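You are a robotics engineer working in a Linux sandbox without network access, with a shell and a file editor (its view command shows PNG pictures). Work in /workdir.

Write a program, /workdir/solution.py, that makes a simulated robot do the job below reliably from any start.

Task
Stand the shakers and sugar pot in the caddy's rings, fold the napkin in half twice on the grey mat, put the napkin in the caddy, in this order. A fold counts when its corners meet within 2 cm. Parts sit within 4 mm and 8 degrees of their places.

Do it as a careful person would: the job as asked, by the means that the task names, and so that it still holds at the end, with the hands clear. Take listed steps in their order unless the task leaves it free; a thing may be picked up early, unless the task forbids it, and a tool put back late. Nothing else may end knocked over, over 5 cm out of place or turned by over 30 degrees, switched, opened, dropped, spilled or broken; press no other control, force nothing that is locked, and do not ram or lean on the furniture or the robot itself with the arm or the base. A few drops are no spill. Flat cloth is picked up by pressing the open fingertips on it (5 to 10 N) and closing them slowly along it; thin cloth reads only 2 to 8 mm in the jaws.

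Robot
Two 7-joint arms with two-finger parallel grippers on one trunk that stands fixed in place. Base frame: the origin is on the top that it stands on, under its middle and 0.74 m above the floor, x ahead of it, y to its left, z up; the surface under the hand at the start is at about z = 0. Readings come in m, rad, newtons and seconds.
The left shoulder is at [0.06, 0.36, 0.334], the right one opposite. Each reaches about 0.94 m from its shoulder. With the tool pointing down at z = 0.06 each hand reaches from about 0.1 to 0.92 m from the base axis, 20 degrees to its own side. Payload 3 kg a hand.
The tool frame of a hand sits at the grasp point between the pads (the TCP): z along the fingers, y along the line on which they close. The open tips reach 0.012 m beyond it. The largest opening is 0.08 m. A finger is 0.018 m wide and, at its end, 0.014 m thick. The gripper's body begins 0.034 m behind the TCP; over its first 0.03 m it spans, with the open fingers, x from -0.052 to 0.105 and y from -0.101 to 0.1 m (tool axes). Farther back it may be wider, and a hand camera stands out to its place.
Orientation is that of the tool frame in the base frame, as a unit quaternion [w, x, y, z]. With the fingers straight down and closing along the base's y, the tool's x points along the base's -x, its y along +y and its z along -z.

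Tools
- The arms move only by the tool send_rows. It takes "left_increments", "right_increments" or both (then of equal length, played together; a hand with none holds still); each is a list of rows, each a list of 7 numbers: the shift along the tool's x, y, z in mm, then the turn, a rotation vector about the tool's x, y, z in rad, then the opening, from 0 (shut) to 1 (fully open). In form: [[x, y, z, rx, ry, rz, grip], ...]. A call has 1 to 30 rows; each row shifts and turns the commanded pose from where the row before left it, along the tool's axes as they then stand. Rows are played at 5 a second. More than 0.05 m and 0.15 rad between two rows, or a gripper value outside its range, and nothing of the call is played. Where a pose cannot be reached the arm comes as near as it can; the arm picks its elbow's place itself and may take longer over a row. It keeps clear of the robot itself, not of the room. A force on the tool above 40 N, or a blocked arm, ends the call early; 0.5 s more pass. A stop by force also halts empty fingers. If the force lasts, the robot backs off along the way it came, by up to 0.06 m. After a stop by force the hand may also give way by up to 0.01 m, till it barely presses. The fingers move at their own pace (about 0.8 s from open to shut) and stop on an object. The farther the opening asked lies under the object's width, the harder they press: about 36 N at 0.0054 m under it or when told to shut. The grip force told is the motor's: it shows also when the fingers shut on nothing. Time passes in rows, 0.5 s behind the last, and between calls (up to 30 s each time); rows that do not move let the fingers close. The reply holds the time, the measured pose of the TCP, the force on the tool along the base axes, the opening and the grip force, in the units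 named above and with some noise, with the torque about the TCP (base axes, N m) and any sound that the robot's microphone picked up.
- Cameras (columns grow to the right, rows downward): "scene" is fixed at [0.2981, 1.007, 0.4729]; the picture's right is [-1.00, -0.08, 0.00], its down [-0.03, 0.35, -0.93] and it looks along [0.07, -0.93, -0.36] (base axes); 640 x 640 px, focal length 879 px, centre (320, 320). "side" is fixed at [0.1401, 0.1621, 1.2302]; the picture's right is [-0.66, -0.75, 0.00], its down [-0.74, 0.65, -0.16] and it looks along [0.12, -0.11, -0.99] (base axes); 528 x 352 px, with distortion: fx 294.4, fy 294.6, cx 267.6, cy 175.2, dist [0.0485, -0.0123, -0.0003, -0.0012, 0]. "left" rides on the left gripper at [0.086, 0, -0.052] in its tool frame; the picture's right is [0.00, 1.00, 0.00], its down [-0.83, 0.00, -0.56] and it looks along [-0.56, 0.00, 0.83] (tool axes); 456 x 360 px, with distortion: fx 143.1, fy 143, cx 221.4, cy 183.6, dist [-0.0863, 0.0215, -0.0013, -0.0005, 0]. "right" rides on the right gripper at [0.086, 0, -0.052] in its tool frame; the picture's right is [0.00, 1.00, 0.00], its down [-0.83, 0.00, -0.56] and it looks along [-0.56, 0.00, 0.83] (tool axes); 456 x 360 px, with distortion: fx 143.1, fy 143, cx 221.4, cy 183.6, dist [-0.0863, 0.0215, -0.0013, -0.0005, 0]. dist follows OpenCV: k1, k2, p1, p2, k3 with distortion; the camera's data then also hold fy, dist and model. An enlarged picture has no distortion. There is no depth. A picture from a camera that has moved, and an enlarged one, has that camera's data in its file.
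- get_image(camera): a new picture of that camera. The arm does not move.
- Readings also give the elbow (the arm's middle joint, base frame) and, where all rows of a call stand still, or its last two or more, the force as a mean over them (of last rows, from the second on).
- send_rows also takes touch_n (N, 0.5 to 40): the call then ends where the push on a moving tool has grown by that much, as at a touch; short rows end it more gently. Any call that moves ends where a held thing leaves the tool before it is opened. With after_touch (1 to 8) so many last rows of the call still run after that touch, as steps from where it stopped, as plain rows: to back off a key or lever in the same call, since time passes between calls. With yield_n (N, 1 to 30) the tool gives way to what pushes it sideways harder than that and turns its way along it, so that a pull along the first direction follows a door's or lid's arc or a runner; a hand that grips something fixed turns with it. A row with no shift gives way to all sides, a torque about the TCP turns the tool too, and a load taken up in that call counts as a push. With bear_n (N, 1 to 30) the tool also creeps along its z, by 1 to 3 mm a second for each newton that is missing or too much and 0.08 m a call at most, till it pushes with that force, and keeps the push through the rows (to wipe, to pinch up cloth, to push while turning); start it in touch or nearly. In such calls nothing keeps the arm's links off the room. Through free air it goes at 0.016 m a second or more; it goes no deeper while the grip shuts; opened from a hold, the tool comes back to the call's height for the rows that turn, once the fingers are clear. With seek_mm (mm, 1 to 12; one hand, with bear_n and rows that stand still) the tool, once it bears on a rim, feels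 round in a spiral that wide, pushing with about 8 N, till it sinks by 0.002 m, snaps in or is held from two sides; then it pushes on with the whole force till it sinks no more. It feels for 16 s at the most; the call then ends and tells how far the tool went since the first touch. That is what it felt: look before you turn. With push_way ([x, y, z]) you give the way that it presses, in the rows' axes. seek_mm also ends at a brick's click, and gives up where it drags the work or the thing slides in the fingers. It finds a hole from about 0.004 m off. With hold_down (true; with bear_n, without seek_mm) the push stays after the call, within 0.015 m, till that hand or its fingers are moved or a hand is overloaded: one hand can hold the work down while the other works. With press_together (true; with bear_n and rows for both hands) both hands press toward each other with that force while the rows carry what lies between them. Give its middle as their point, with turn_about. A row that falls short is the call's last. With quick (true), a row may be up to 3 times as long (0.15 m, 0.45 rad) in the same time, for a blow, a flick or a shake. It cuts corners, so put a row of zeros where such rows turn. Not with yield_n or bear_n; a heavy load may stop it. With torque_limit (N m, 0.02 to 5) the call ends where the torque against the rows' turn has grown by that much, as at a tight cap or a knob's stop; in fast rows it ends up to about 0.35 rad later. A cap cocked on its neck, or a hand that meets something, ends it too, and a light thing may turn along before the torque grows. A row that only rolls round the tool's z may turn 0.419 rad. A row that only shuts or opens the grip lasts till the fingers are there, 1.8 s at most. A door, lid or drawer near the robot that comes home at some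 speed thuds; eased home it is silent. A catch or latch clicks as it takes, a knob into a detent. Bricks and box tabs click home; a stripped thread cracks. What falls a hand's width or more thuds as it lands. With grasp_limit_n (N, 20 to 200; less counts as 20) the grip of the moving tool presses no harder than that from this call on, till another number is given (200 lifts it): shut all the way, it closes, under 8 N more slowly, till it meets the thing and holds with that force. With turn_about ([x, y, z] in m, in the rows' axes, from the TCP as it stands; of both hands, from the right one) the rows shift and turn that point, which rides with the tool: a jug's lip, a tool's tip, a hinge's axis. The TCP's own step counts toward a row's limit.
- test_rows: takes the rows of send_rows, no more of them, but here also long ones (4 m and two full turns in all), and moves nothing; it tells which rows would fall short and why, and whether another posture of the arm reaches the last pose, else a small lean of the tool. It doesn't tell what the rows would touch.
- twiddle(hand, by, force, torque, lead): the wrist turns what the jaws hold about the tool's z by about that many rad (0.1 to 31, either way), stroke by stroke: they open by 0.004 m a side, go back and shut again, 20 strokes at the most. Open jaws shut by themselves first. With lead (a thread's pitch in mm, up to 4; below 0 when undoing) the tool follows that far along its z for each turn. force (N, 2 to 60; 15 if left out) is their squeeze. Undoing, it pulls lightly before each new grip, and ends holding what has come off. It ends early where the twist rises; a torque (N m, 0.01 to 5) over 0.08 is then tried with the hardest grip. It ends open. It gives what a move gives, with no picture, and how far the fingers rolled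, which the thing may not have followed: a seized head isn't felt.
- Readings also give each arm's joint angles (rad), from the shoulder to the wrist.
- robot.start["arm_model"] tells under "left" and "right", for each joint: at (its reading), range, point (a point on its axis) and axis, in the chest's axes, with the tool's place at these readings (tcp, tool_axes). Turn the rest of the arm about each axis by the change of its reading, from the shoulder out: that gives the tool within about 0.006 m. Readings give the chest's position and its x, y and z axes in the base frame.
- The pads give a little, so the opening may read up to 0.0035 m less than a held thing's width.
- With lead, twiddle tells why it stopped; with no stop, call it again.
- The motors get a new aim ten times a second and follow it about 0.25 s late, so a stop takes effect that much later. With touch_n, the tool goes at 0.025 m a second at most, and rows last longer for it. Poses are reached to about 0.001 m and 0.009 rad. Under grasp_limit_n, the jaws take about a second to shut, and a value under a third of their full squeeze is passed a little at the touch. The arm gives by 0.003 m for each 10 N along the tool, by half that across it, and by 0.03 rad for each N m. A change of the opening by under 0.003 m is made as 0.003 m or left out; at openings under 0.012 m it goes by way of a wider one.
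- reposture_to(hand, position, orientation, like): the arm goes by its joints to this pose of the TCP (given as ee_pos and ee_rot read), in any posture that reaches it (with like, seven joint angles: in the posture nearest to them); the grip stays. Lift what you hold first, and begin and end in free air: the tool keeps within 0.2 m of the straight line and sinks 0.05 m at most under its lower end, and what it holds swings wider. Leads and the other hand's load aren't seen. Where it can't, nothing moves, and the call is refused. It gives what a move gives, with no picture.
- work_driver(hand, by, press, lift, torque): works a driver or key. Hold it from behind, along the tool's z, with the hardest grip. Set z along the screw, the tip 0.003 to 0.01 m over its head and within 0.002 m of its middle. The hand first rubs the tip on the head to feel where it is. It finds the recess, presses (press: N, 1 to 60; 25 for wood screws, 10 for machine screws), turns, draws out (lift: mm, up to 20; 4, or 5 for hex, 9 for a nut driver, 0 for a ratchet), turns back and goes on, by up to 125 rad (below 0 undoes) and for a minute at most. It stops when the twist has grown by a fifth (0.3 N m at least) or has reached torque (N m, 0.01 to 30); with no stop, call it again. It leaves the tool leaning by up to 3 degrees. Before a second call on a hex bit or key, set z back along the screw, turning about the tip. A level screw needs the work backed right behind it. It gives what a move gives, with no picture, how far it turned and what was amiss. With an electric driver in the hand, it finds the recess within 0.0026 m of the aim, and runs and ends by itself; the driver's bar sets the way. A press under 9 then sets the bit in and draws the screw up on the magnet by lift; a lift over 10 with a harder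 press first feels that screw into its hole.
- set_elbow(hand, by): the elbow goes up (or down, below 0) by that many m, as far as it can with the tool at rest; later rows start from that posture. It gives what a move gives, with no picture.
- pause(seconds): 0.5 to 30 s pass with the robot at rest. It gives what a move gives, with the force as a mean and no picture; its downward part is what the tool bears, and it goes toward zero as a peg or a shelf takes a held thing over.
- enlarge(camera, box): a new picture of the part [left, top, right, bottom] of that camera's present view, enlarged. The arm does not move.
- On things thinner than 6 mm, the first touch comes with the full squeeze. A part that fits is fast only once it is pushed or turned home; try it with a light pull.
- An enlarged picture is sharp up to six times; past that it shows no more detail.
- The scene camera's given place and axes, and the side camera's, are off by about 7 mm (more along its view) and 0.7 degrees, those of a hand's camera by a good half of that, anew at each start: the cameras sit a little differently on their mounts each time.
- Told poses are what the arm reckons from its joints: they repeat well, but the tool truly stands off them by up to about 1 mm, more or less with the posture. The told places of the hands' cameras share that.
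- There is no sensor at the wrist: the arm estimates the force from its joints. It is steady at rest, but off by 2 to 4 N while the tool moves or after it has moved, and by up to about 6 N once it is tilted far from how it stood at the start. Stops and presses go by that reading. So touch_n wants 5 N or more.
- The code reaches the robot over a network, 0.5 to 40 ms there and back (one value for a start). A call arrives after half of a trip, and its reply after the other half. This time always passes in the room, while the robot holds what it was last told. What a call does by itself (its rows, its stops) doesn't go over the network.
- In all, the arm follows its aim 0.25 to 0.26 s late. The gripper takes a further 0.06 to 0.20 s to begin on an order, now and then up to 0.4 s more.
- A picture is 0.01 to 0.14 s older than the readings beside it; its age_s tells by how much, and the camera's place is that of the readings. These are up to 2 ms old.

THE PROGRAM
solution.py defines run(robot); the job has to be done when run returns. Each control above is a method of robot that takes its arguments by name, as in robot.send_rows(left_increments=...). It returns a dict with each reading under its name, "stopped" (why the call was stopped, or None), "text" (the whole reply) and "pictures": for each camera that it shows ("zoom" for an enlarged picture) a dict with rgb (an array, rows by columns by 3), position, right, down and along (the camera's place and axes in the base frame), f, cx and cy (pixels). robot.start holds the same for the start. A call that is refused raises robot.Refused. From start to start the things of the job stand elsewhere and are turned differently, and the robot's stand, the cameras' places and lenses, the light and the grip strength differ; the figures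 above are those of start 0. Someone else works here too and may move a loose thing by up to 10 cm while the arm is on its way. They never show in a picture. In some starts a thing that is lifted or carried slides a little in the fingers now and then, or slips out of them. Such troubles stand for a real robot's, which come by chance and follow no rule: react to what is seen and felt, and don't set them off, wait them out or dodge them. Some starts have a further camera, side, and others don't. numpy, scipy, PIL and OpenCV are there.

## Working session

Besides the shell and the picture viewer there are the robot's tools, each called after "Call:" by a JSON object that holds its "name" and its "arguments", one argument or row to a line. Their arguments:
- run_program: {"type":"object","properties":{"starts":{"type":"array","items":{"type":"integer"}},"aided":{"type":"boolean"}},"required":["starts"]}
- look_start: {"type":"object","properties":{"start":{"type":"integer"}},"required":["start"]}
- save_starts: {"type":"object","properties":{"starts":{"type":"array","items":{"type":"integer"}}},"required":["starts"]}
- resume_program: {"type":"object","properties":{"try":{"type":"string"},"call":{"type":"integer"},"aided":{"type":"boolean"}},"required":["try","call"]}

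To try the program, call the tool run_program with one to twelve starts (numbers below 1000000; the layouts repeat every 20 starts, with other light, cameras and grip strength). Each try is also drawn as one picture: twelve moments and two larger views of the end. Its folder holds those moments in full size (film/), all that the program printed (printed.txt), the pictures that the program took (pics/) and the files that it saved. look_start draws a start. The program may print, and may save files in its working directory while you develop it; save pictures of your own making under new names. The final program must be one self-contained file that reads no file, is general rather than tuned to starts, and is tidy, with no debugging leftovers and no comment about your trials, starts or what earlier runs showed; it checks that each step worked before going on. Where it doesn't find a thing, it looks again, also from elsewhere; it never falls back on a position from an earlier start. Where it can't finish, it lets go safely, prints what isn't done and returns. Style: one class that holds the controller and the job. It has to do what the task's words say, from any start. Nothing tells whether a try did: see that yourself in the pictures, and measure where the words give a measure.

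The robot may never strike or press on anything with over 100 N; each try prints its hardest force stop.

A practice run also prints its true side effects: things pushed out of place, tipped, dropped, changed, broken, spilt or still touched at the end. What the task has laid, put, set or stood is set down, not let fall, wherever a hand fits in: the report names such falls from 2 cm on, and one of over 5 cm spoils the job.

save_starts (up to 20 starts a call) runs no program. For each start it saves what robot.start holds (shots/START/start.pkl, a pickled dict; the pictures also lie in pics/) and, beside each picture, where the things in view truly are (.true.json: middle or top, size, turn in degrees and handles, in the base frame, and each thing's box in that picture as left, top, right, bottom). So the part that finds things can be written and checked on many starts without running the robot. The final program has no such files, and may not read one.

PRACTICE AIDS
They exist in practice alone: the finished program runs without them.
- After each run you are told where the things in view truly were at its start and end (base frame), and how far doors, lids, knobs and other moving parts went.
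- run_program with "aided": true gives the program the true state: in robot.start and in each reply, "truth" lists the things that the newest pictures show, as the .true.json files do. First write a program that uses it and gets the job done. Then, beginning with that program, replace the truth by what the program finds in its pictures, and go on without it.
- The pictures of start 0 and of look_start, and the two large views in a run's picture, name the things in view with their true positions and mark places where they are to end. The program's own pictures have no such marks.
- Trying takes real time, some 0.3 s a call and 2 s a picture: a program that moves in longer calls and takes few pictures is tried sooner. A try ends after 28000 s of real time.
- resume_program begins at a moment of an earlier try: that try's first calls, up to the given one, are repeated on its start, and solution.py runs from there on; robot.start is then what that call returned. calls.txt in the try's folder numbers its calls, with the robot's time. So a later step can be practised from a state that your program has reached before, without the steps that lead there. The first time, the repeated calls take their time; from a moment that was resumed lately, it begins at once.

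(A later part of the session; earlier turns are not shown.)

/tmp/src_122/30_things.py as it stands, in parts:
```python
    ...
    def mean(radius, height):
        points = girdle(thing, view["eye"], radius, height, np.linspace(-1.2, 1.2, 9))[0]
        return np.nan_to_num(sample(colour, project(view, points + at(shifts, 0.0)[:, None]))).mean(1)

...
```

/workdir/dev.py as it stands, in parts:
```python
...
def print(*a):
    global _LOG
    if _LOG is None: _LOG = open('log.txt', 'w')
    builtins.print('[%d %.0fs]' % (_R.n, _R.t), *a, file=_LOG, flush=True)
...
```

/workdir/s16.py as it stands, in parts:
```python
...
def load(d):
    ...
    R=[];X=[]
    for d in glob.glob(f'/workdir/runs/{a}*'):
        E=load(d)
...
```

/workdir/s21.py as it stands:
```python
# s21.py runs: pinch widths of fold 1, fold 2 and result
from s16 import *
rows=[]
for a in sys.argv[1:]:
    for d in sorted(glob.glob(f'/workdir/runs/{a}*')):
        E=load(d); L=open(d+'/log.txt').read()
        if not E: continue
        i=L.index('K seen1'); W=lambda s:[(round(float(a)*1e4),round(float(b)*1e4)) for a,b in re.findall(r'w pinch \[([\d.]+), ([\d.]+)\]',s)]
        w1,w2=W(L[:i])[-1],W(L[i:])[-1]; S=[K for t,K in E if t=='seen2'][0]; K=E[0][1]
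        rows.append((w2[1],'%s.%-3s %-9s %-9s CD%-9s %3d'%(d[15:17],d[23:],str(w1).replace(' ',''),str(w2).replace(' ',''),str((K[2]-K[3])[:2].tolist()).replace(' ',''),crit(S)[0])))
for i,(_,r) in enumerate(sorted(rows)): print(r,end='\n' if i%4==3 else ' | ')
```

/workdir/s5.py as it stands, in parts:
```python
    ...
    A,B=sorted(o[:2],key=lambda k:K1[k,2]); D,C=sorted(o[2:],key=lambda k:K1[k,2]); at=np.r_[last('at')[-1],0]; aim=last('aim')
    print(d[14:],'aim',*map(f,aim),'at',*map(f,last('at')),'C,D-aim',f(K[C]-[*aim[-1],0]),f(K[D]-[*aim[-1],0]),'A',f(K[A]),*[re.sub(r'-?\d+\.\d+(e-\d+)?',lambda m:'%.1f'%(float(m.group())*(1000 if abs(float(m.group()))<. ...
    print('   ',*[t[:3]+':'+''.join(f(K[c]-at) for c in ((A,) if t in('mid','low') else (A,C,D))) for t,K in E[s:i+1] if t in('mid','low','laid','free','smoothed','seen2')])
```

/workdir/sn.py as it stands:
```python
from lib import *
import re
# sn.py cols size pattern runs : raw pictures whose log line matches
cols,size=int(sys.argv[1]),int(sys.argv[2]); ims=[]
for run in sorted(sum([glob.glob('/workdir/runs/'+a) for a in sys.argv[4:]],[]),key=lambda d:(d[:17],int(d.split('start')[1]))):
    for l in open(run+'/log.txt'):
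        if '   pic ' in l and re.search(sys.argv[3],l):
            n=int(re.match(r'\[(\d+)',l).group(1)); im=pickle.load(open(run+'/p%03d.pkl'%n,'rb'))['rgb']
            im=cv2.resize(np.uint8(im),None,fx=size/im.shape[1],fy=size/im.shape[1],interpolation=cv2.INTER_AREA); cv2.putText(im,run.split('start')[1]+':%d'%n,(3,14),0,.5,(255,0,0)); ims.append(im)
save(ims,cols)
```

Call:
{"name": "run_program", "arguments": {
  "starts": [40,41,42,43,44,45,46,47,48,49,50,51],
  "aided": true
}}

```text
start 40: the program ran to its end; ended at 239 s after 123 calls; force stops 0; side effects: none; picture: runs/136_start40/film.png
truly, at the start (base frame, m): shaker middle [0.137, 0.21, 0.037], turned 102.0 degrees; shaker middle [0.464, 0.287, 0.037], turned 108.0 degrees; sugar pot middle [0.249, 0.316, 0.037], turned 91.0 degrees; napkin middle [0.276, 0.108, 0.014], its own corners [[0.219, 0.187, 0.001], [0.19, 0.031, 0.001], [0.351, 0.022, 0.001], [0.353, 0.205, 0.001]], 30% lying open; grey mat top [0.4, -0.285, 0.0], turned 90.0 degrees; caddy top [0.575, 0.125, 0.005], turned 90.0 degrees; caddy middle [0.544, 0.125, 0.013], turned 90.0 degrees
truly, at the end (base frame, m): shaker middle [0.137, 0.21, 0.037], turned 102.0 degrees; shaker middle [0.464, 0.287, 0.037], turned 108.0 degrees; sugar pot middle [0.249, 0.316, 0.037], turned 91.0 degrees; napkin middle [0.556, 0.121, 0.01], its own corners [[0.474, 0.043, 0.006], [0.486, 0.036, 0.006], [0.477, 0.035, 0.015], [0.473, 0.039, 0.007]], 25% lying open; grey mat top [0.4, -0.285, 0.0], turned 90.0 degrees; caddy top [0.575, 0.125, 0.005], turned 90.0 degrees; caddy middle [0.544, 0.125, 0.013], turned 90.0 degrees

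start 41: the program ran to its end; ended at 245 s after 123 calls; force stops 0; side effects: none; picture: runs/136_start41/film.png
truly, at the start (base frame, m): shaker middle [0.232, 0.28, 0.037], turned 112.0 degrees; shaker middle [0.421, 0.312, 0.037], turned 122.0 degrees; sugar pot middle [0.34, 0.346, 0.037], turned 117.0 degrees; napkin middle [0.276, 0.108, 0.014], its own corners [[0.219, 0.187, 0.001], [0.19, 0.031, 0.001], [0.351, 0.022, 0.001], [0.353, 0.205, 0.001]], 30% lying open; grey mat top [0.4, -0.285, 0.0], turned 90.0 degrees; caddy top [0.575, 0.125, 0.005], turned 90.0 degrees; caddy middle [0.544, 0.125, 0.013], turned 90.0 degrees
truly, at the end (base frame, m): shaker middle [0.232, 0.28, 0.037], turned 112.0 degrees; shaker middle [0.421, 0.312, 0.037], turned 122.0 degrees; sugar pot middle [0.34, 0.346, 0.037], turned 117.0 degrees; napkin middle [0.568, 0.116, 0.01], its own corners [[0.502, 0.014, 0.011], [0.516, 0.014, 0.012], [0.522, 0.026, 0.021], [0.514, 0.026, 0.009]], 26% lying open; grey mat top [0.4, -0.285, 0.0], turned 90.0 degrees; caddy top [0.575, 0.125, 0.005], turned 90.0 degrees; caddy middle [0.544, 0.125, 0.013], turned 90.0 degrees

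start 42: the program ran to its end; ended at 241 s after 124 calls; force stops 0; side effects: none; picture: runs/136_start42/film.png
truly, at the start (base frame, m): shaker middle [0.093, 0.122, 0.037], turned 121.0 degrees; shaker middle [0.362, 0.236, 0.037], turned 91.0 degrees; sugar pot middle [0.284, 0.255, 0.037], turned 125.0 degrees; napkin middle [0.276, 0.108, 0.014], its own corners [[0.219, 0.187, 0.001], [0.19, 0.031, 0.001], [0.351, 0.022, 0.001], [0.353, 0.205, 0.001]], 30% lying open; grey mat top [0.4, -0.285, 0.0], turned 90.0 degrees; caddy top [0.575, 0.125, 0.005], turned 90.0 degrees; caddy middle [0.544, 0.125, 0.013], turned 90.0 degrees
truly, at the end (base frame, m): shaker middle [0.093, 0.122, 0.037], turned 121.0 degrees; shaker middle [0.362, 0.236, 0.037], turned 91.0 degrees; sugar pot middle [0.284, 0.255, 0.037], turned 125.0 degrees; napkin middle [0.563, 0.125, 0.011], its own corners [[0.487, 0.039, 0.006], [0.499, 0.042, 0.006], [0.488, 0.043, 0.016], [0.492, 0.034, 0.009]], 24% lying open; grey mat top [0.4, -0.285, 0.0], turned 90.0 degrees; caddy top [0.575, 0.125, 0.005], turned 90.0 degrees; caddy middle [0.544, 0.125, 0.013], turned 90.0 degrees

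start 43: the program ran to its end; ended at 221 s after 115 calls; force stops 0; side effects: none; picture: runs/136_start43/film.png
truly, at the start (base frame, m): shaker middle [0.132, 0.166, 0.037], turned 78.0 degrees; shaker middle [0.346, 0.255, 0.037], turned 122.0 degrees; sugar pot middle [0.369, 0.358, 0.037], turned 122.0 degrees; napkin middle [0.276, 0.108, 0.014], its own corners [[0.219, 0.187, 0.001], [0.19, 0.031, 0.001], [0.351, 0.022, 0.001], [0.353, 0.205, 0.001]], 30% lying open; grey mat top [0.4, -0.285, 0.0], turned 90.0 degrees; caddy top [0.575, 0.125, 0.005], turned 90.0 degrees; caddy middle [0.544, 0.125, 0.013], turned 90.0 degrees
truly, at the end (base frame, m): shaker middle [0.132, 0.166, 0.037], turned 78.0 degrees; shaker middle [0.346, 0.255, 0.037], turned 122.0 degrees; sugar pot middle [0.369, 0.358, 0.037], turned 122.0 degrees; napkin middle [0.558, 0.128, 0.01], its own corners [[0.475, 0.045, 0.006], [0.49, 0.044, 0.006], [0.49, 0.045, 0.022], [0.484, 0.037, 0.006]], 25% lying open; grey mat top [0.4, -0.285, 0.0], turned 90.0 degrees; caddy top [0.575, 0.125, 0.005], turned 90.0 degrees; caddy middle [0.544, 0.125, 0.013], turned 90.0 degrees

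start 44: the program ran to its end; ended at 241 s after 123 calls; force stops 0; side effects: none; picture: runs/136_start44/film.png
truly, at the start (base frame, m): shaker middle [0.144, 0.21, 0.037], turned 123.0 degrees; shaker middle [0.272, 0.238, 0.037], turned 83.0 degrees; sugar pot middle [0.324, 0.335, 0.037], turned 128.0 degrees; napkin middle [0.276, 0.108, 0.014], its own corners [[0.219, 0.187, 0.001], [0.19, 0.031, 0.001], [0.351, 0.022, 0.001], [0.353, 0.205, 0.001]], 30% lying open; grey mat top [0.4, -0.285, 0.0], turned 90.0 degrees; caddy top [0.575, 0.125, 0.005], turned 90.0 degrees; caddy middle [0.544, 0.125, 0.013], turned 90.0 degrees
truly, at the end (base frame, m): shaker middle [0.144, 0.21, 0.037], turned 123.0 degrees; shaker middle [0.272, 0.238, 0.037], turned 83.0 degrees; sugar pot middle [0.324, 0.335, 0.037], turned 128.0 degrees; napkin middle [0.56, 0.125, 0.011], its own corners [[0.483, 0.04, 0.006], [0.492, 0.045, 0.006], [0.491, 0.042, 0.012], [0.484, 0.035, 0.013]], 24% lying open; grey mat top [0.4, -0.285, 0.0], turned 90.0 degrees; caddy top [0.575, 0.125, 0.005], turned 90.0 degrees; caddy middle [0.544, 0.125, 0.013], turned 90.0 degrees

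start 45: the program ran to its end; ended at 255 s after 130 calls; force stops 0; side effects: none; picture: runs/136_start45/film.png
truly, at the start (base frame, m): shaker middle [0.239, 0.242, 0.037], turned 112.0 degrees; shaker middle [0.349, 0.246, 0.037], turned 105.0 degrees; sugar pot middle [0.331, 0.344, 0.037], turned 70.0 degrees; napkin middle [0.276, 0.108, 0.014], its own corners [[0.219, 0.187, 0.001], [0.19, 0.031, 0.001], [0.351, 0.022, 0.001], [0.353, 0.205, 0.001]], 30% lying open; grey mat top [0.4, -0.285, 0.0], turned 90.0 degrees; caddy top [0.575, 0.125, 0.005], turned 90.0 degrees; caddy middle [0.544, 0.125, 0.013], turned 90.0 degrees
truly, at the end (base frame, m): shaker middle [0.239, 0.242, 0.037], turned 112.0 degrees; shaker middle [0.349, 0.246, 0.037], turned 105.0 degrees; sugar pot middle [0.331, 0.344, 0.037], turned 70.0 degrees; napkin middle [0.561, 0.124, 0.012], its own corners [[0.487, 0.038, 0.006], [0.498, 0.037, 0.006], [0.496, 0.057, 0.017], [0.505, 0.033, 0.008]], 24% lying open; grey mat top [0.4, -0.285, 0.0], turned 90.0 degrees; caddy top [0.575, 0.125, 0.005], turned 90.0 degrees; caddy middle [0.544, 0.125, 0.013], turned 90.0 degrees

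start 46: the program ran to its end; ended at 247 s after 125 calls; force stops 0; side effects: none; picture: runs/136_start46/film.png
truly, at the start (base frame, m): shaker middle [0.125, 0.162, 0.037], turned 93.0 degrees; shaker middle [0.314, 0.233, 0.037], turned 103.0 degrees; sugar pot middle [0.402, 0.348, 0.037], turned 111.0 degrees; napkin middle [0.276, 0.108, 0.014], its own corners [[0.219, 0.187, 0.001], [0.19, 0.031, 0.001], [0.351, 0.022, 0.001], [0.353, 0.205, 0.001]], 30% lying open; grey mat top [0.4, -0.285, 0.0], turned 90.0 degrees; caddy top [0.575, 0.125, 0.005], turned 90.0 degrees; caddy middle [0.544, 0.125, 0.013], turned 90.0 degrees
truly, at the end (base frame, m): shaker middle [0.125, 0.162, 0.037], turned 93.0 degrees; shaker middle [0.314, 0.233, 0.037], turned 103.0 degrees; sugar pot middle [0.402, 0.348, 0.037], turned 111.0 degrees; napkin middle [0.558, 0.136, 0.013], its own corners [[0.466, 0.064, 0.006], [0.505, 0.06, 0.006], [0.488, 0.044, 0.006], [0.48, 0.049, 0.006]], 23% lying open; grey mat top [0.4, -0.285, 0.0], turned 90.0 degrees; caddy top [0.575, 0.125, 0.005], turned 90.0 degrees; caddy middle [0.544, 0.125, 0.013], turned 90.0 degrees

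start 47: the program ran to its end; ended at 236 s after 122 calls; force stops 0; side effects: none; picture: runs/136_start47/film.png
truly, at the start (base frame, m): shaker middle [0.125, 0.198, 0.037], turned 65.0 degrees; shaker middle [0.417, 0.291, 0.037], turned 123.0 degrees; sugar pot middle [0.284, 0.267, 0.037], turned 100.0 degrees; napkin middle [0.276, 0.108, 0.014], its own corners [[0.219, 0.187, 0.001], [0.19, 0.031, 0.001], [0.351, 0.022, 0.001], [0.353, 0.205, 0.001]], 30% lying open; grey mat top [0.4, -0.285, 0.0], turned 90.0 degrees; caddy top [0.575, 0.125, 0.005], turned 90.0 degrees; caddy middle [0.544, 0.125, 0.013], turned 90.0 degrees
truly, at the end (base frame, m): shaker middle [0.125, 0.198, 0.037], turned 65.0 degrees; shaker middle [0.417, 0.291, 0.037], turned 123.0 degrees; sugar pot middle [0.284, 0.267, 0.037], turned 100.0 degrees; napkin middle [0.565, 0.131, 0.01], its own corners [[0.491, 0.04, 0.006], [0.501, 0.042, 0.006], [0.5, 0.045, 0.023], [0.493, 0.046, 0.01]], 26% lying open; grey mat top [0.4, -0.285, 0.0], turned 90.0 degrees; caddy top [0.575, 0.125, 0.005], turned 90.0 degrees; caddy middle [0.544, 0.125, 0.013], turned 90.0 degrees

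start 48: the program ran to its end; ended at 233 s after 123 calls; force stops 1, the hardest at 40 N; side effects: none; picture: runs/136_start48/film.png
truly, at the start (base frame, m): shaker middle [0.129, 0.158, 0.037], turned 82.0 degrees; shaker middle [0.293, 0.255, 0.037], turned 126.0 degrees; sugar pot middle [0.411, 0.356, 0.037], turned 107.0 degrees; napkin middle [0.276, 0.108, 0.014], its own corners [[0.219, 0.187, 0.001], [0.19, 0.031, 0.001], [0.351, 0.022, 0.001], [0.353, 0.205, 0.001]], 30% lying open; grey mat top [0.4, -0.285, 0.0], turned 90.0 degrees; caddy top [0.575, 0.125, 0.005], turned 90.0 degrees; caddy middle [0.544, 0.125, 0.013], turned 90.0 degrees
truly, at the end (base frame, m): shaker middle [0.129, 0.158, 0.037], turned 82.0 degrees; shaker middle [0.293, 0.255, 0.037], turned 126.0 degrees; sugar pot middle [0.411, 0.356, 0.037], turned 107.0 degrees; napkin middle [0.564, 0.12, 0.009], its own corners [[0.491, 0.024, 0.006], [0.502, 0.026, 0.006], [0.497, 0.036, 0.015], [0.489, 0.034, 0.015]], 27% lying open; grey mat top [0.4, -0.285, 0.0], turned 90.0 degrees; caddy top [0.575, 0.125, 0.005], turned 90.0 degrees; caddy middle [0.544, 0.125, 0.013], turned 90.0 degrees

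start 49: the program ran to its end; ended at 235 s after 123 calls; force stops 0; side effects: none; picture: runs/136_start49/film.png
truly, at the start (base frame, m): shaker middle [0.17, 0.244, 0.037], turned 77.0 degrees; shaker middle [0.234, 0.257, 0.037], turned 87.0 degrees; sugar pot middle [0.266, 0.326, 0.037], turned 115.0 degrees; napkin middle [0.276, 0.108, 0.014], its own corners [[0.219, 0.187, 0.001], [0.19, 0.031, 0.001], [0.351, 0.022, 0.001], [0.353, 0.205, 0.001]], 30% lying open; grey mat top [0.4, -0.285, 0.0], turned 90.0 degrees; caddy top [0.575, 0.125, 0.005], turned 90.0 degrees; caddy middle [0.544, 0.125, 0.013], turned 90.0 degrees
truly, at the end (base frame, m): shaker middle [0.17, 0.244, 0.037], turned 77.0 degrees; shaker middle [0.234, 0.257, 0.037], turned 87.0 degrees; sugar pot middle [0.266, 0.326, 0.037], turned 115.0 degrees; napkin middle [0.56, 0.127, 0.01], its own corners [[0.487, 0.038, 0.006], [0.5, 0.04, 0.006], [0.487, 0.042, 0.015], [0.483, 0.036, 0.006]], 25% lying open; grey mat top [0.4, -0.285, 0.0], turned 90.0 degrees; caddy top [0.575, 0.125, 0.005], turned 90.0 degrees; caddy middle [0.544, 0.125, 0.013], turned 90.0 degrees

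start 50: the program ran to its end; ended at 237 s after 123 calls; force stops 1, the hardest at 40 N; side effects: none; picture: runs/136_start50/film.png
truly, at the start (base frame, m): shaker middle [0.123, 0.161, 0.037], turned 78.0 degrees; shaker middle [0.362, 0.247, 0.037], turned 99.0 degrees; sugar pot middle [0.377, 0.341, 0.037], turned 104.0 degrees; napkin middle [0.276, 0.108, 0.014], its own corners [[0.219, 0.187, 0.001], [0.19, 0.031, 0.001], [0.351, 0.022, 0.001], [0.353, 0.205, 0.001]], 30% lying open; grey mat top [0.4, -0.285, 0.0], turned 90.0 degrees; caddy top [0.575, 0.125, 0.005], turned 90.0 degrees; caddy middle [0.544, 0.125, 0.013], turned 90.0 degrees
truly, at the end (base frame, m): shaker middle [0.123, 0.161, 0.037], turned 78.0 degrees; shaker middle [0.362, 0.247, 0.037], turned 99.0 degrees; sugar pot middle [0.377, 0.341, 0.037], turned 104.0 degrees; napkin middle [0.568, 0.117, 0.011], its own corners [[0.486, 0.037, 0.006], [0.51, 0.021, 0.006], [0.472, 0.062, 0.012], [0.481, 0.046, 0.007]], 26% lying open; grey mat top [0.4, -0.285, 0.0], turned 90.0 degrees; caddy top [0.575, 0.125, 0.005], turned 90.0 degrees; caddy middle [0.544, 0.125, 0.013], turned 90.0 degrees

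start 51: the program ran to its end; ended at 179 s after 92 calls; force stops 0; side effects: none; picture: runs/136_start51/film.png
truly, at the start (base frame, m): shaker middle [0.244, 0.311, 0.037], turned 69.0 degrees; shaker middle [0.311, 0.247, 0.037], turned 105.0 degrees; sugar pot middle [0.321, 0.332, 0.037], turned 118.0 degrees; napkin middle [0.276, 0.108, 0.014], its own corners [[0.219, 0.187, 0.001], [0.19, 0.031, 0.001], [0.351, 0.022, 0.001], [0.353, 0.205, 0.001]], 30% lying open; grey mat top [0.4, -0.285, 0.0], turned 90.0 degrees; caddy top [0.575, 0.125, 0.005], turned 90.0 degrees; caddy middle [0.544, 0.125, 0.013], turned 90.0 degrees
truly, at the end (base frame, m): shaker middle [0.244, 0.311, 0.037], turned 69.0 degrees; shaker middle [0.311, 0.247, 0.037], turned 105.0 degrees; sugar pot middle [0.321, 0.332, 0.037], turned 118.0 degrees; napkin middle [0.404, -0.212, 0.003], its own corners [[0.24, -0.307, 0.008], [0.237, -0.298, 0.011], [0.564, -0.281, 0.023], [0.574, -0.276, 0.001]], 52% lying open; grey mat top [0.4, -0.285, 0.0], turned 90.0 degrees; caddy top [0.575, 0.125, 0.005], turned 90.0 degrees; caddy middle [0.544, 0.125, 0.013], turned 90.0 degrees; folded purple t-shirt middle [0.541, -0.694, 0.052], turned -90.0 degrees; folded purple t-shirt middle [0.55, -0.695, 0.01], turned -91.0 degrees; folded purple t-shirt middle [0.547, -0.7, 0.031], turned -89.0 degrees; pink t-shirt middle [0.287, -0.716, 0.033], its own corners (two of the hem, then the upper outer ends) [[0.271, -0.763, 0.001], [0.274, -0.698, 0.001], [0.27, -0.63, 0.001], [0.326, -0.78, 0.001]], the middle of its top edge [0.284, -0.672, 0.04], 18% lying open
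EXC RuntimeError: an arm fell short of its aim
```

```bash
cd /workdir; python3 s12.py 136; cat > s22.py <<'EOF'
# s22.py runs: change of B-A and D-A along the transfer
from s16 import *
f=lambda v:'%3d,%-3d'%tuple(np.round(v[:2]))
for a in sys.argv[1:]:
    R=[]
    for d in sorted(glob.glob(f'/workdir/runs/{a}*')):
        E=load(d)
        if not E: continue
        i=[t for t,_ in E].index('seen2'); s2=E[i][1]; D=np.array([(K-K[0])-(s2-s2[0]) for t,K in E[i+1:]]); R.append(D)
        print(d[23:],'B',*[f(x[1]) for x in D],'\n   D',*[f(x[3]) for x in D])
    for j in (1,2,3): print('mean',*[f(x[j]) for x in np.mean(R,0)])
EOF
python3 s22.py 136; grep -h "STOP\|Trouble" runs/136_*/log.txt | cut -c1-220; tail -22 runs/136_start51/log.txt | cut -c1-170 | head -14
```

```text
40 n3 F1 11,14 |(-7 -5 0)(-8 -8 1)(0 -11 12) 16 w34 |(-12 7 0)(-13 3 1)(-9 -1 9) 13
41 n3 F1 12,16 |(-14 -2 0)(2 8 2)(14 -1 13) 30 w22 |(-14 0 -1)(-2 12 -3)(6 12 9) 25
42 n3 F1 13,23 |(-8 -10 1)(-2 -15 4)(-9 -6 10) 15 w32 |(-12 -3 0)(-7 -8 3)(-11 1 10) 14
43 n2 F1 13,19 |(-13 -3 0)(-5 -13 0)(2 -6 17) 22 w32 |(-15 1 0)(-6 -7 0)(0 1 16) 21
44 n3 F1 14,10 |(-7 -11 1)(-4 -18 7)(2 -12 6) 19 w44 |(-9 -5 0)(-8 -10 7)(-1 -3 6) 14
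45 n3 F1 11,37 |(-10 -2 0)(6 -11 0)(0 8 11) 22 w28 |(-11 1 0)(7 -4 2)(-2 20 11) 27
46 n3 F1 13,12 |(-11 -6 0)(9 -18 0)(11 -21 17) 31 w32 |(-39 4 0)(-25 -11 0)(-17 -16 0) 39
47 n3 F1 13,18 |(-8 -6 1)(-7 -2 4)(4 -9 17) 20 w36 |(-10 -2 0)(-8 4 4)(-1 3 17) 19
48 n3 F1 13,11 |(-5 -11 1)(-3 -13 11)(6 -15 12) 20 w25 T |(-11 -2 0)(-13 8 9)(-5 10 9) 17 T1  stopped in row 5 (left hand): the force on the tool passed 
49 n3 F1 13,15 |(-10 -5 0)(-13 -9 0)(-5 -3 12) 15 w32 |(-13 -2 0)(-17 -4 0)(-13 2 9) 17
50 n3 F1 12,16 |(-12 -6 0)(-17 3 0)(5 -5 16) 28 w28 T |(-24 16 0)(-29 25 1)(-38 41 6) 56 T1  stopped in row 3 (left hand): the force on the tool passed 
51 n4
40 B  -1,1    -1,1    -1,2    -1,2    -1,3    -1,1    -3,5    -4,7    -5,12   -5,12   -5,12  
   D  -1,0     0,-1   -1,-1   -2,-1   -2,0    -1,-1   -8,0    -9,9    -9,9    -8,10   -9,10 
41 B   0,1     0,1     0,0     0,0     0,-3    1,-4    0,3     0,2    -1,2     0,2     0,2   
   D   1,-1    2,0     1,2     1,2     1,3    -2,7    -7,7    -5,21   -6,11   -6,14   -8,13 
42 B   0,0     0,0     0,0    -1,0     0,0     1,-1   -4,7    -4,10   -3,7    -4,7    -4,7   
   D   1,0     1,0     2,0     1,0     2,0     2,0    -1,-3   -4,8    -2,8    -2,8    -2,7  
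43 B   0,0     0,0     0,2    -1,2     0,1     0,1    -2,4    -2,4    -2,4    -2,3    -2,4   
   D   1,-1    2,0     1,0     1,-1    2,-1    1,1    -6,-5   -1,16   -3,6    -2,6    -2,7  
44 B  -1,0    -1,0    -2,0    -3,1    -1,0    -1,0    -2,7    -2,11   -2,5    -2,5    -2,6   
   D   0,-1    0,-1   -1,0    -2,-1    0,0     2,1    -1,0    -5,11   -3,8    -2,8    -3,9  
45 B   0,1    -1,2    -1,1    -1,2    -1,0     0,0     0,-2   -2,2    -1,2    -1,3    -1,3   
   D   2,-1    1,0     1,-1    2,-1    2,-2    0,1     0,-6   -1,7     1,12   -1,12   -2,12 
46 B   0,1     0,1     0,1    -1,3    -1,3     0,-1  -16,-1  -28,10  -27,9   -28,9   -28,10  
   D   3,-3    4,-3    2,-4   -2,-6   -1,-6    2,-7  -13,-4  -25,8   -27,4   -27,5   -28,5  
47 B   0,0    -1,0     0,0    -1,0     0,-1    0,0    -2,5    -2,6    -1,3    -1,4    -2,4   
   D  -1,-1    0,-1   -1,-1   -1,0     0,0     0,1    -7,13   -3,11   -3,10   -3,10   -5,12 
48 B  -1,0     0,0    -1,0    -3,1    -1,0    -1,0    -5,8    -6,9    -4,9    -5,10   -6,9   
   D   2,7     2,9     2,9     0,9     0,10    0,15   -7,15   -9,20   -3,26   -3,27  -11,25 
49 B  -1,0     0,-1   -1,0    -1,1    -1,0     0,-1   -2,3    -3,5    -3,3    -3,3    -3,3   
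   D  -1,-1    0,-1    0,-1   -1,0    -1,-1   -2,-1   -8,-5   -7,6    -6,4    -7,4    -8,5  
50 B  -2,2    -2,3    -2,5    -3,5    -2,3    -3,6    -7,16   -9,7   -10,20  -12,21  -12,22  
   D  -5,2   -10,13  -10,15  -12,16  -14,18  -21,24  -35,30  -36,19  -39,44  -40,45  -43,46 
mean  -1,1    -1,1    -1,1    -1,2    -1,1     0,0    -4,5    -6,7    -5,7    -6,7    -6,7  
mean   1,0     1,0     0,1    -1,1     0,0     0,1    -4,5    -6,8    -7,9    -7,9    -7,9  
mean   0,0     0,1     0,2    -1,2    -1,2    -2,4    -8,4   -10,12   -9,13   -9,14  -11,14 
[119 223s] STOP [([-1.0, 0.0, 3.0], [0.579, 0.178, 0.02], 0.0126, [-0.18, 0.66, 0.46, 2.14, -0.63, 0.47, 0.77])]
[119 223s] Trouble: stopped in row 5 (left hand): the force on the tool passed its limit at 40 N (the readings are from after the stop); the commanded pose is now the measured one
[119 227s] STOP [([-1.0, -1.0, 3.0], [0.58, 0.176, 0.02], 0.0127, [-0.17, 0.66, 0.45, 2.14, -0.63, 0.46, 0.77])]
[119 227s] Trouble: stopped in row 3 (left hand): the force on the tool passed its limit at 40 N (the readings are from after the stop); the commanded pose is now the measured one
          ~~~~~~~~~~~~~^^^
  File "solution.py", line 1462, in fold_once
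    if self.fold_over(grips, flat) or self.fold_over(self.as_held(grips), False):
       ~~~~~~~~~~~~~~^^^^^^^^^^^^^
  File "solution.py", line 1441, in fold_over
    self.lay_edge(over_edge(self.as_held(grips), target))
    ~~~~~~~~~~~~~^^^^^^^^^^^^^^^^^^^^^^^^^^^^^^^^^^^^^^^^
  File "solution.py", line 1290, in lay_edge
    self.drop_edge(grips, layers)
    ~~~~~~~~~~~~~~^^^^^^^^^^^^^^^
  File "solution.py", line 1253, in drop_edge
    self.carry(grips, [(0.005, floor + 0.002, 0.01), *[(0.011, floor + 0.003, 0.026)] * 2,
    ~~~~~~~~~~^^^^^^^^^^^^^^^^^^^^^^^^^^^^^^^^^^^^^^^^^^^^^^^^^^^^^^^^^^^^^^^^^^^^^^^^^^^^
                       (0.011, floor + 0.035, 0.026)], 0.02)
```

```bash
cd /workdir; ls runs/132_start20 | grep -v "^p[0-9]"; grep -h VAR runs/13[23]_start2[0-3]/log.txt; cat > s23.py <<'EOF'
# s23.py runs: corners relative to the left TCP along the transfer
import sys,glob,re,ast,numpy as np
from s16 import load
for d in sorted(glob.glob(f'/workdir/runs/{sys.argv[1]}*'))[:int(sys.argv[2])]:
    E=load(d)
    if not E: continue
    L=open(d+'/log.txt').read(); L=L[L.index('K seen2'):]; T=[np.array(ast.literal_eval(x))[0]*1000 for x in re.findall(r'\] tcp (.*)',L)]
    i=[t for t,_ in E].index('seen2'); Ks=[K for t,K in E[i+1:]]
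    print(d[23:],' | '.join('%s'%' '.join('%d,%d,%d'%tuple(Ks[k][j]-T[k]*[1,1,0]) for j in (0,1,3)) for k in (0,3,5,6,7,8)))
print([t.round().tolist() for t in T])
EOF
python3 s23.py 136 12; python3 sn.py 6 220 "snap" 136_start40 136_start46 136_start50 136_start44 2>&1 | tail -1
```

```text
calls.txt
film
film.png
log.txt
pics
printed.txt
solution.py
start.pkl
state.pkl
[0 0s] VAR 0 0
[0 0s] VAR 1 0
[0 0s] VAR 0 1
[0 0s] VAR 1 1
[0 0s] VAR 0 0
[0 0s] VAR 1 0
[0 0s] VAR 0 1
[0 0s] VAR 1 1
40 -97,-126,1 -105,-130,1 -98,-137,13 | -111,-98,1 -119,-101,1 -113,-110,13 | -102,-113,1 -110,-117,1 -103,-125,13 | -98,-118,2 -108,-118,12 -106,-129,14 | -95,-123,24 -106,-121,18 -104,-125,32 | -93,-136,6 -105,-129,6 -102,-138,15
41 -115,-120,1 -129,-121,1 -100,-122,14 | -87,-133,1 -101,-135,1 -72,-132,13 | -67,-149,1 -80,-155,1 -55,-143,13 | -75,-144,1 -89,-143,1 -68,-138,9 | -60,-147,44 -74,-147,46 -51,-127,48 | -59,-160,18 -74,-160,20 -51,-150,23
42 -95,-116,1 -103,-126,2 -103,-122,11 | -98,-100,1 -107,-110,2 -106,-106,11 | -87,-115,1 -94,-126,2 -94,-121,11 | -86,-116,4 -98,-119,5 -96,-125,26 | -80,-123,20 -92,-123,25 -93,-121,30 | -81,-133,6 -92,-136,6 -92,-131,16
43 -96,-120,1 -109,-123,1 -93,-127,18 | -105,-97,1 -119,-98,1 -102,-104,18 | -95,-114,1 -108,-116,1 -92,-119,17 | -95,-115,7 -110,-114,9 -99,-126,28 | -92,-125,6 -107,-124,9 -91,-115,35 | -90,-129,6 -105,-128,6 -91,-129,22
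44 -97,-113,1 -105,-124,2 -95,-126,8 | -107,-90,1 -117,-100,2 -107,-103,8 | -97,-110,1 -105,-121,2 -93,-121,7 | -92,-114,5 -101,-118,4 -91,-126,17 | -87,-124,14 -96,-124,23 -90,-125,31 | -88,-129,6 -97,-135,6 -89,-133,12
45 -109,-103,1 -119,-104,1 -107,-96,13 | -108,-89,1 -119,-89,1 -106,-82,13 | -89,-119,1 -99,-121,1 -89,-110,9 | -87,-116,4 -97,-120,8 -87,-114,29 | -83,-123,22 -95,-123,23 -84,-108,23 | -83,-134,6 -94,-134,8 -82,-114,20
46 -98,-111,1 -109,-116,1 -84,-135,9 | -114,-77,1 -126,-80,2 -105,-104,10 | -107,-93,1 -118,-100,1 -94,-121,8 | -81,-107,10 -108,-114,23 -83,-132,22 | -77,-111,6 -116,-107,6 -91,-124,26 | -76,-115,6 -114,-112,6 -92,-132,6
47 -105,-105,1 -113,-111,2 -102,-115,15 | -99,-95,1 -108,-101,2 -96,-104,15 | -86,-115,1 -94,-121,2 -82,-123,14 | -88,-117,24 -98,-118,29 -91,-113,47 | -81,-126,11 -91,-126,16 -80,-124,29 | -79,-132,6 -88,-135,6 -78,-131,23
48 -82,-130,1 -88,-141,2 -74,-138,13 | -103,-105,1 -111,-115,2 -97,-111,14 | -82,-130,1 -88,-141,2 -76,-130,11 | -85,-124,1 -95,-127,3 -86,-124,17 | -77,-131,36 -88,-133,37 -80,-126,34 | -77,-149,6 -86,-151,6 -74,-138,17
49 -90,-121,1 -101,-126,1 -96,-125,13 | -101,-97,1 -112,-101,1 -107,-100,14 | -87,-117,1 -97,-123,1 -94,-121,11 | -89,-110,5 -101,-112,5 -102,-118,17 | -82,-124,16 -95,-124,19 -94,-121,29 | -80,-132,6 -93,-134,6 -91,-131,17
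50 -92,-119,1 -106,-123,1 -92,-122,14 | -102,-101,1 -117,-102,1 -109,-90,14 | -79,-128,1 -94,-128,1 -95,-109,2 | -78,-133,1 -97,-123,6 -108,-108,26 | -72,-125,35 -93,-124,22 -103,-111,13 | -71,-151,6 -93,-137,6 -105,-112,10
[[518.0, -200.0, 23.0], [518.0, -190.0, 37.0], [547.0, -133.0, 46.0], [578.0, -66.0, 57.0], [578.0, -10.0, 57.0], [579.0, 45.0, 58.0], [579.0, 105.0, 52.0], [579.0, 138.0, 45.0], [580.0, 173.0, 37.0]]
```

View /workdir/v/m.png

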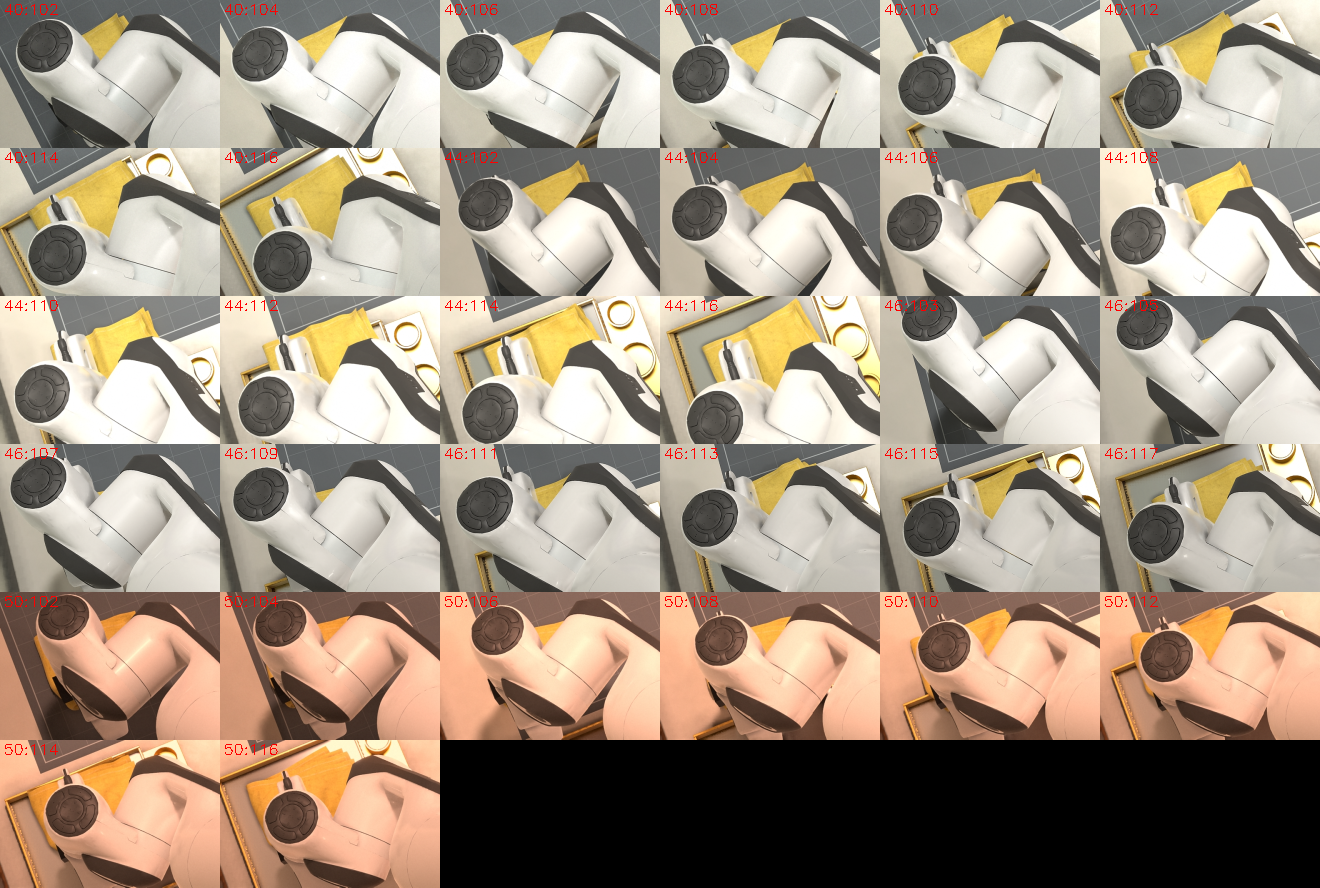

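```bash
cd /workdir; for r in 135_start47 136_start51; do grep "K \|open\|w \|shape\|test\|Trouble" runs/$r/log.txt | grep -v "seen2\|K st" | sed 's/np.float64//g; s/array//g; s/ open.*gaps.*//' | cut -c1-200 | head -36 | grep -v "aimed\|w aim"; done; python3 sn.py 4 330 "corners_near" 135_start47 136_start51
```

```text
[34 64s]    >> lower stopped in row 2 (left hand): the force on the tool changed by as much as was asked; the commanded pose now lies on the row's line, as far along as the tool got
[49 89s]    >> lower stopped in row 2 (right hand): the force on the tool changed by as much as was asked; the commanded pose now lies on the row's line, as far along as the tool got
[50 90s]    >> lower stopped in row 1 (right hand): the force on the tool changed by as much as was asked; the commanded pose now lies on the row's line, as far along as the tool got
[64 109s]    >> lower stopped in row 2 (right hand): the force on the tool changed by as much as was asked; the commanded pose now lies on the row's line, as far along as the tool got
[66 112s]    >> lower stopped in row 1 (right hand): the force on the tool changed by as much as was asked; the commanded pose now lies on the row's line, as far along as the tool got
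[72 117s] K seen0 [[219, 187, 1], [190, 31, 1], [351, 22, 1], [353, 205, 1]]
[72 117s] open 0.29 False [([192, 34], (0.61)), ([255, 4], (0.19)), ([379, 33], (0.47)), ([374, 143], (0.25)), ([352, 203], (0.78)), ([199, 204], (0.22)), ([169, 183], (0.46))]
[79 132s] K seen0 [[259, -109, 3], [280, -391, 1], [533, -438, 1], [532, -125, 1]]
[79 132s] open 0.76 False [([282, -390], (0.75)), ([570, -429], (0.89)), ([532, -125], (0.64)), ([258, -109], (0.71))]
[80 132s]    test left hand would fall short: row 7 (row 7: the arm would meet the other arm; short by 0.068 m and 0.052 rad; an
[81 132s]    test left hand would fall short: row 10, 11, 12 (row 10: the arm would meet the other arm; short by 0.07 m and 0.07
[82 132s]    test left hand would fall short: row 7 (row 7: the arm would meet the other arm; short by 0.05 m and 0.035 rad; ano
[91 150s] K seen0 [[240, -86, 1], [271, -414, 1], [527, -403, 1], [570, -87, 1]]
[91 150s] open 0.87 False [([272, -412], (0.87)), ([567, -401], (0.91)), ([569, -87], (0.8)), ([241, -87], (0.75))]
[98 160s] w pinch [0.0021, 0.0021]
[99 160s] K held [[243, -113, 17], [271, -415, 1], [527, -402, 1], [560, -102, 14]]
[101 165s]    >> swing stopped in row 1 (right hand): the force on the tool changed by as much as was asked; the commanded pose now lies on the row's line, as far along as the tool got
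[101 165s] w span [0.2628 0.0008] [[4.5, -3.2, 2.4], [-1.7, 0.4, 1.2]]
[102 165s] K hung [[251, -30, 354], [274, -44, 52], [567, -31, 48], [581, -12, 365]]
[105 173s] w free left [ 253. -269.] [(([ 263., -272.]), (0.87))]
[106 173s] w free right [ 588. -268.] [(([ 563., -284.]), (0.73))]
[106 173s] K mid [[251, -84, 109], [266, -279, 1], [533, -262, 1], [579, -74, 111]]
[108 177s]    >> swing stopped in row 1 (left hand): the force on the tool changed by as much as was asked; the commanded pose now lies on the row's line, as far along as the tool got
[108 177s] w span [0.2644 0.0004] [[5.4, -2.7, 0.1], [-2.6, 0.1, -0.1]]
[109 177s] K hung [[250, -29, 354], [275, -32, 52], [557, -30, 47], [583, -12, 364]]
[112 185s] w free left [ 253. -269.] [(([ 262., -269.]), (0.91))]
[113 185s] w free right [ 588. -268.] [(([ 564., -283.]), (0.73))]
[113 185s] K mid [[250, -84, 109], [266, -276, 1], [536, -263, 1], [580, -73, 111]]
[115 189s]    >> swing stopped in row 1 (right hand): the force on the tool changed by as much as was asked; the commanded pose now lies on the row's line, as far along as the tool got
[115 189s] w span [0.264  0.0016] [[4.4, -3.2, -0.7], [-3.3, -1.3, 1.4]]
[118 194s] K laid [[250, -345, 8], [266, -43, 1], [600, -45, 1], [582, -329, 6]]
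[132 237s] K seen0 [[252, -376, 10], [266, -44, 1], [601, -47, 1], [585, -379, 7]]
[132 237s] open 0.96 False [([251, -378], (0.69)), ([584, -378], (0.32)), ([600, -47], (0.82)), ([266, -45], (0.83))]
[21 36s] K seen0 [[219, 187, 1], [190, 31, 1], [351, 22, 1], [353, 205, 1]]
[21 36s] open 0.29 False [([164, 183], (0.53)), ([190, 31], (0.55)), ([252, 2], (0.22)), ([379, 27], (0.51)), ([372, 140], (0.22)), ([350, 200], (0.81)), ([196, 200], (0.15))]
[28 50s] K seen0 [[258, -103, 6], [270, -426, 1], [531, -436, 1], [533, -121, 1]]
[28 50s] open 0.79 False [([269, -426], (0.83)), ([566, -429], (0.84)), ([531, -123], (0.76)), ([254, -104], (0.7))]
[36 67s] K seen0 [[240, -80, 3], [270, -419, 1], [524, -400, 1], [569, -84, 1]]
[36 67s] open 0.88 False [([268, -419], (0.79)), ([562, -401], (0.86)), ([565, -87], (0.81)), ([237, -82], (0.73))]
[43 78s] w pinch [0.0019, 0.0021]
[44 78s] K held [[243, -109, 16], [268, -416, 1], [523, -399, 1], [560, -102, 17]]
[46 83s]    >> swing stopped in row 1 (left hand): the force on the tool changed by as much as was asked; the commanded pose now lies on the row's line, as far along as the tool got
[46 83s] w span [0.2603 0.0012] [[2.7, 0.5, -0.6], [-3.7, -2.0, -0.1]]
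[47 83s] K hung [[250, -34, 353], [274, -34, 52], [554, -22, 48], [583, -17, 366]]
[50 91s] w free left [ 251. -270.] [(([ 263., -272.]), (0.9))]
[51 91s] w free right [ 586. -270.] [(([ 561., -284.]), (0.74))]
[51 91s] K mid [[250, -88, 106], [265, -277, 1], [535, -265, 1], [581, -78, 114]]
[53 95s]    >> swing stopped in row 1 (left hand): the force on the tool changed by as much as was asked; the commanded pose now lies on the row's line, as far along as the tool got
[53 95s] w span [0.2606 0.0008] [[3.0, -0.3, 0.0], [-3.7, 0.0, -0.7]]
[54 95s] K hung [[250, -34, 353], [272, -41, 52], [558, -35, 47], [584, -17, 366]]
[57 104s] w free left [ 251. -270.] [(([ 264., -271.]), (0.89))]
[58 104s] w free right [ 586. -270.] [(([ 561., -283.]), (0.69))]
[58 104s] K mid [[251, -87, 107], [266, -276, 1], [535, -262, 1], [579, -74, 113]]
[60 108s]    >> swing stopped in row 1 (left hand): the force on the tool changed by as much as was asked; the commanded pose now lies on the row's line, as far along as the tool got
[60 108s] w span [0.2602 0.0016] [[3.9, 0.0, 0.8], [-3.7, 0.7, 0.7]]
[63 114s] K laid [[250, -349, 5], [265, -45, 1], [599, -47, 1], [583, -333, 10]]
[77 158s] K seen0 [[253, -380, 9], [265, -46, 1], [599, -47, 1], [584, -380, 7]]
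[77 158s] open 0.96 True [([251, -384], (0.64)), ([581, -382], (0.47)), ([595, -50], (0.82)), ([264, -49], (0.77))]
[84 169s] w pinch [0.0022, 0.0022]
[85 169s] K held [[253, -381, 9], [273, -67, 11], [585, -63, 13], [584, -380, 7]]
[87 172s] w free left [ 251. -270.] [(([ 243., -286.]), (0.92))]
[88 172s] w free right [ 586. -270.] [(([ 572., -281.]), (0.94))]
[88 172s] K mid [[242, -282, 9], [263, -77, 108], [582, -84, 106], [574, -280, 7]]
[88 172s] w at [ 243. -286.] [ 572. -281.]
[91 177s] K laid [[240, -306, 9], [246, -249, 6], [559, -241, 3], [574, -276, 4]]
```

View /workdir/v/m.png

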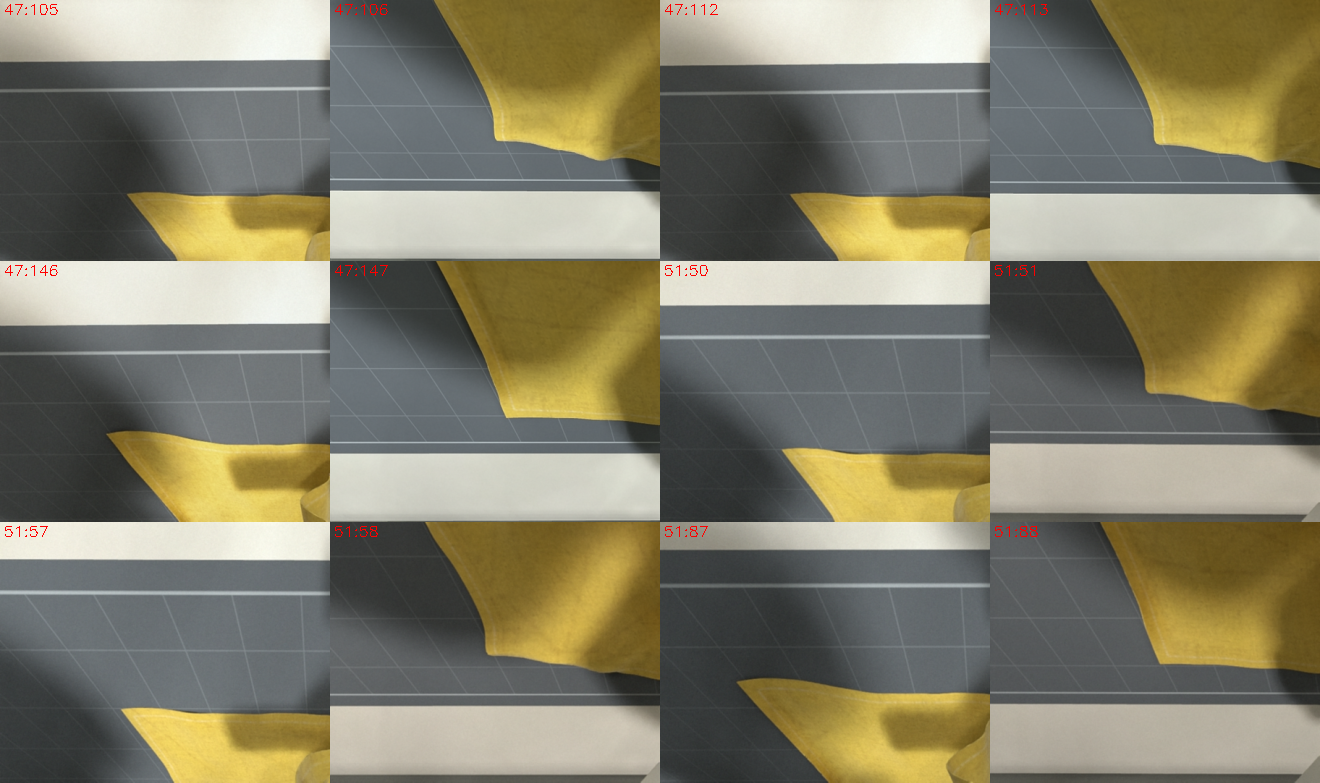

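```bash
cd /workdir; python3 s14.py 136; python3 s21.py 136; python3 ov.py 6 0.0009 seen2:0 '136_start*'; python3 -c "
import cv2;a=cv2.imread('v/m.png');print(a.shape);cv2.imwrite('v/a.png',a)"; python3 sn.py 6 240 lay_edge '136_start*'; python3 -c "
import cv2,numpy as np;a=cv2.imread('v/a.png');b=cv2.imread('v/m.png');b=cv2.resize(b,(a.shape[1],b.shape[0]*a.shape[1]//b.shape[1]));cv2.imwrite('v/m.png',np.vstack([a,b]))"
```

```text
136 40 (-10   8) (  2   5) (  7   4) (  0   0) ( -1   0) (  4   4) (  2   0) ( 10  -3) ( -8  -8) (  0 -11)
136 41 ( -8  12) (  4   4) ( 10   1) ( -1  -1) (-21  -1) (  3   5) ( -6  13) (  6   4) (  2   8) ( 14  -1)
136 42 (-20   0) (  2   8) (  6   5) ( -1  -4) ( -9   1) (  3   4) ( -2  -5) ( -9   4) ( -2 -15) ( -9  -6)
136 43 (-16  -2) (  1   4) ( 10   0) ( -1  -3) ( -6   0) (  4   3) (  3 -10) ( 10  -3) ( -5 -13) (  2  -6)
136 44 (-10   3) (  0   5) (  6   7) ( -1  -4) ( -2  -1) (  4   3) (  4  -9) ( 10  -3) ( -4 -18) (  2 -12)
136 45 (-14  -1) (  2  29) (  9   2) (  0   1) (-14   4) (  4   1) (  5  -4) ( -1  15) (  6 -11) (  0   8)
136 46 (-11   6) (  0   5) (  7   4) ( -2   0) (-10   4) (  6  -1) ( 12 -11) ( 14 -14) (  9 -18) ( 11 -21)
136 47 (-13   7) (  3   3) (  7   2) (  0  -2) ( -9   2) (  5   3) ( -4   5) (  7  -2) ( -7  -2) (  4  -9)
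136 48 ( -7   5) (  3   5) (  6   5) (  1  -5) ( -1   1) (  4   2) (  6  -5) ( 15  -7) ( -3 -13) (  6 -15)
136 49 (-12   4) (  2   7) (  9   3) (  0  -1) (  0   0) (  3   2) ( -1  -4) (  7   2) (-13  -9) ( -5  -3)
136 50 ( -9  11) (  4   5) ( 14   4) (  2  -1) (-16  -4) (  6   0) (-13   3) (  9  -5) (-17   3) (  5  -5)
        C-aim     D-aim     Amid-P    Bmid-P   dA laid   dA end    C-P       D-P       C-A       D-A
mean   (-12   5) (  2   7) (  8   3) (  0  -2) ( -8   1) (  4   2) (  1  -2) (  7  -1) ( -4  -9) (  3  -7)
std    (  4   4) (  1   7) (  2   2) (  1   2) (  7   2) (  1   2) (  6   7) (  7   7) (  7   8) (  6   7)
36.47  (21,21)   (29,23)   CD[-16,4]    20 | 36.42  (23,87)   (108,25)  CD[-22,-8]   15 | 36.43  (22,22)   (29,25)   CD[-17,-6]   22 | 36.46  (20,20)   (30,25)   CD[-11,1]    31
36.49  (20,20)   (29,26)   CD[-14,-3]   15 | 36.40  (22,19)   (34,28)   CD[-12,3]    16 | 36.41  (22,22)   (30,28)   CD[-12,8]    30 | 36.50  (22,22)   (31,28)   CD[-13,6]    28
36.45  (21,21)   (42,38)   CD[-16,-30]  22 | 36.44  (21,23)   (31,39)   CD[-10,-2]   19 | 36.48  (22,22)   (34,45)   CD[-10,0]    20 | (486, 1458, 3)
```

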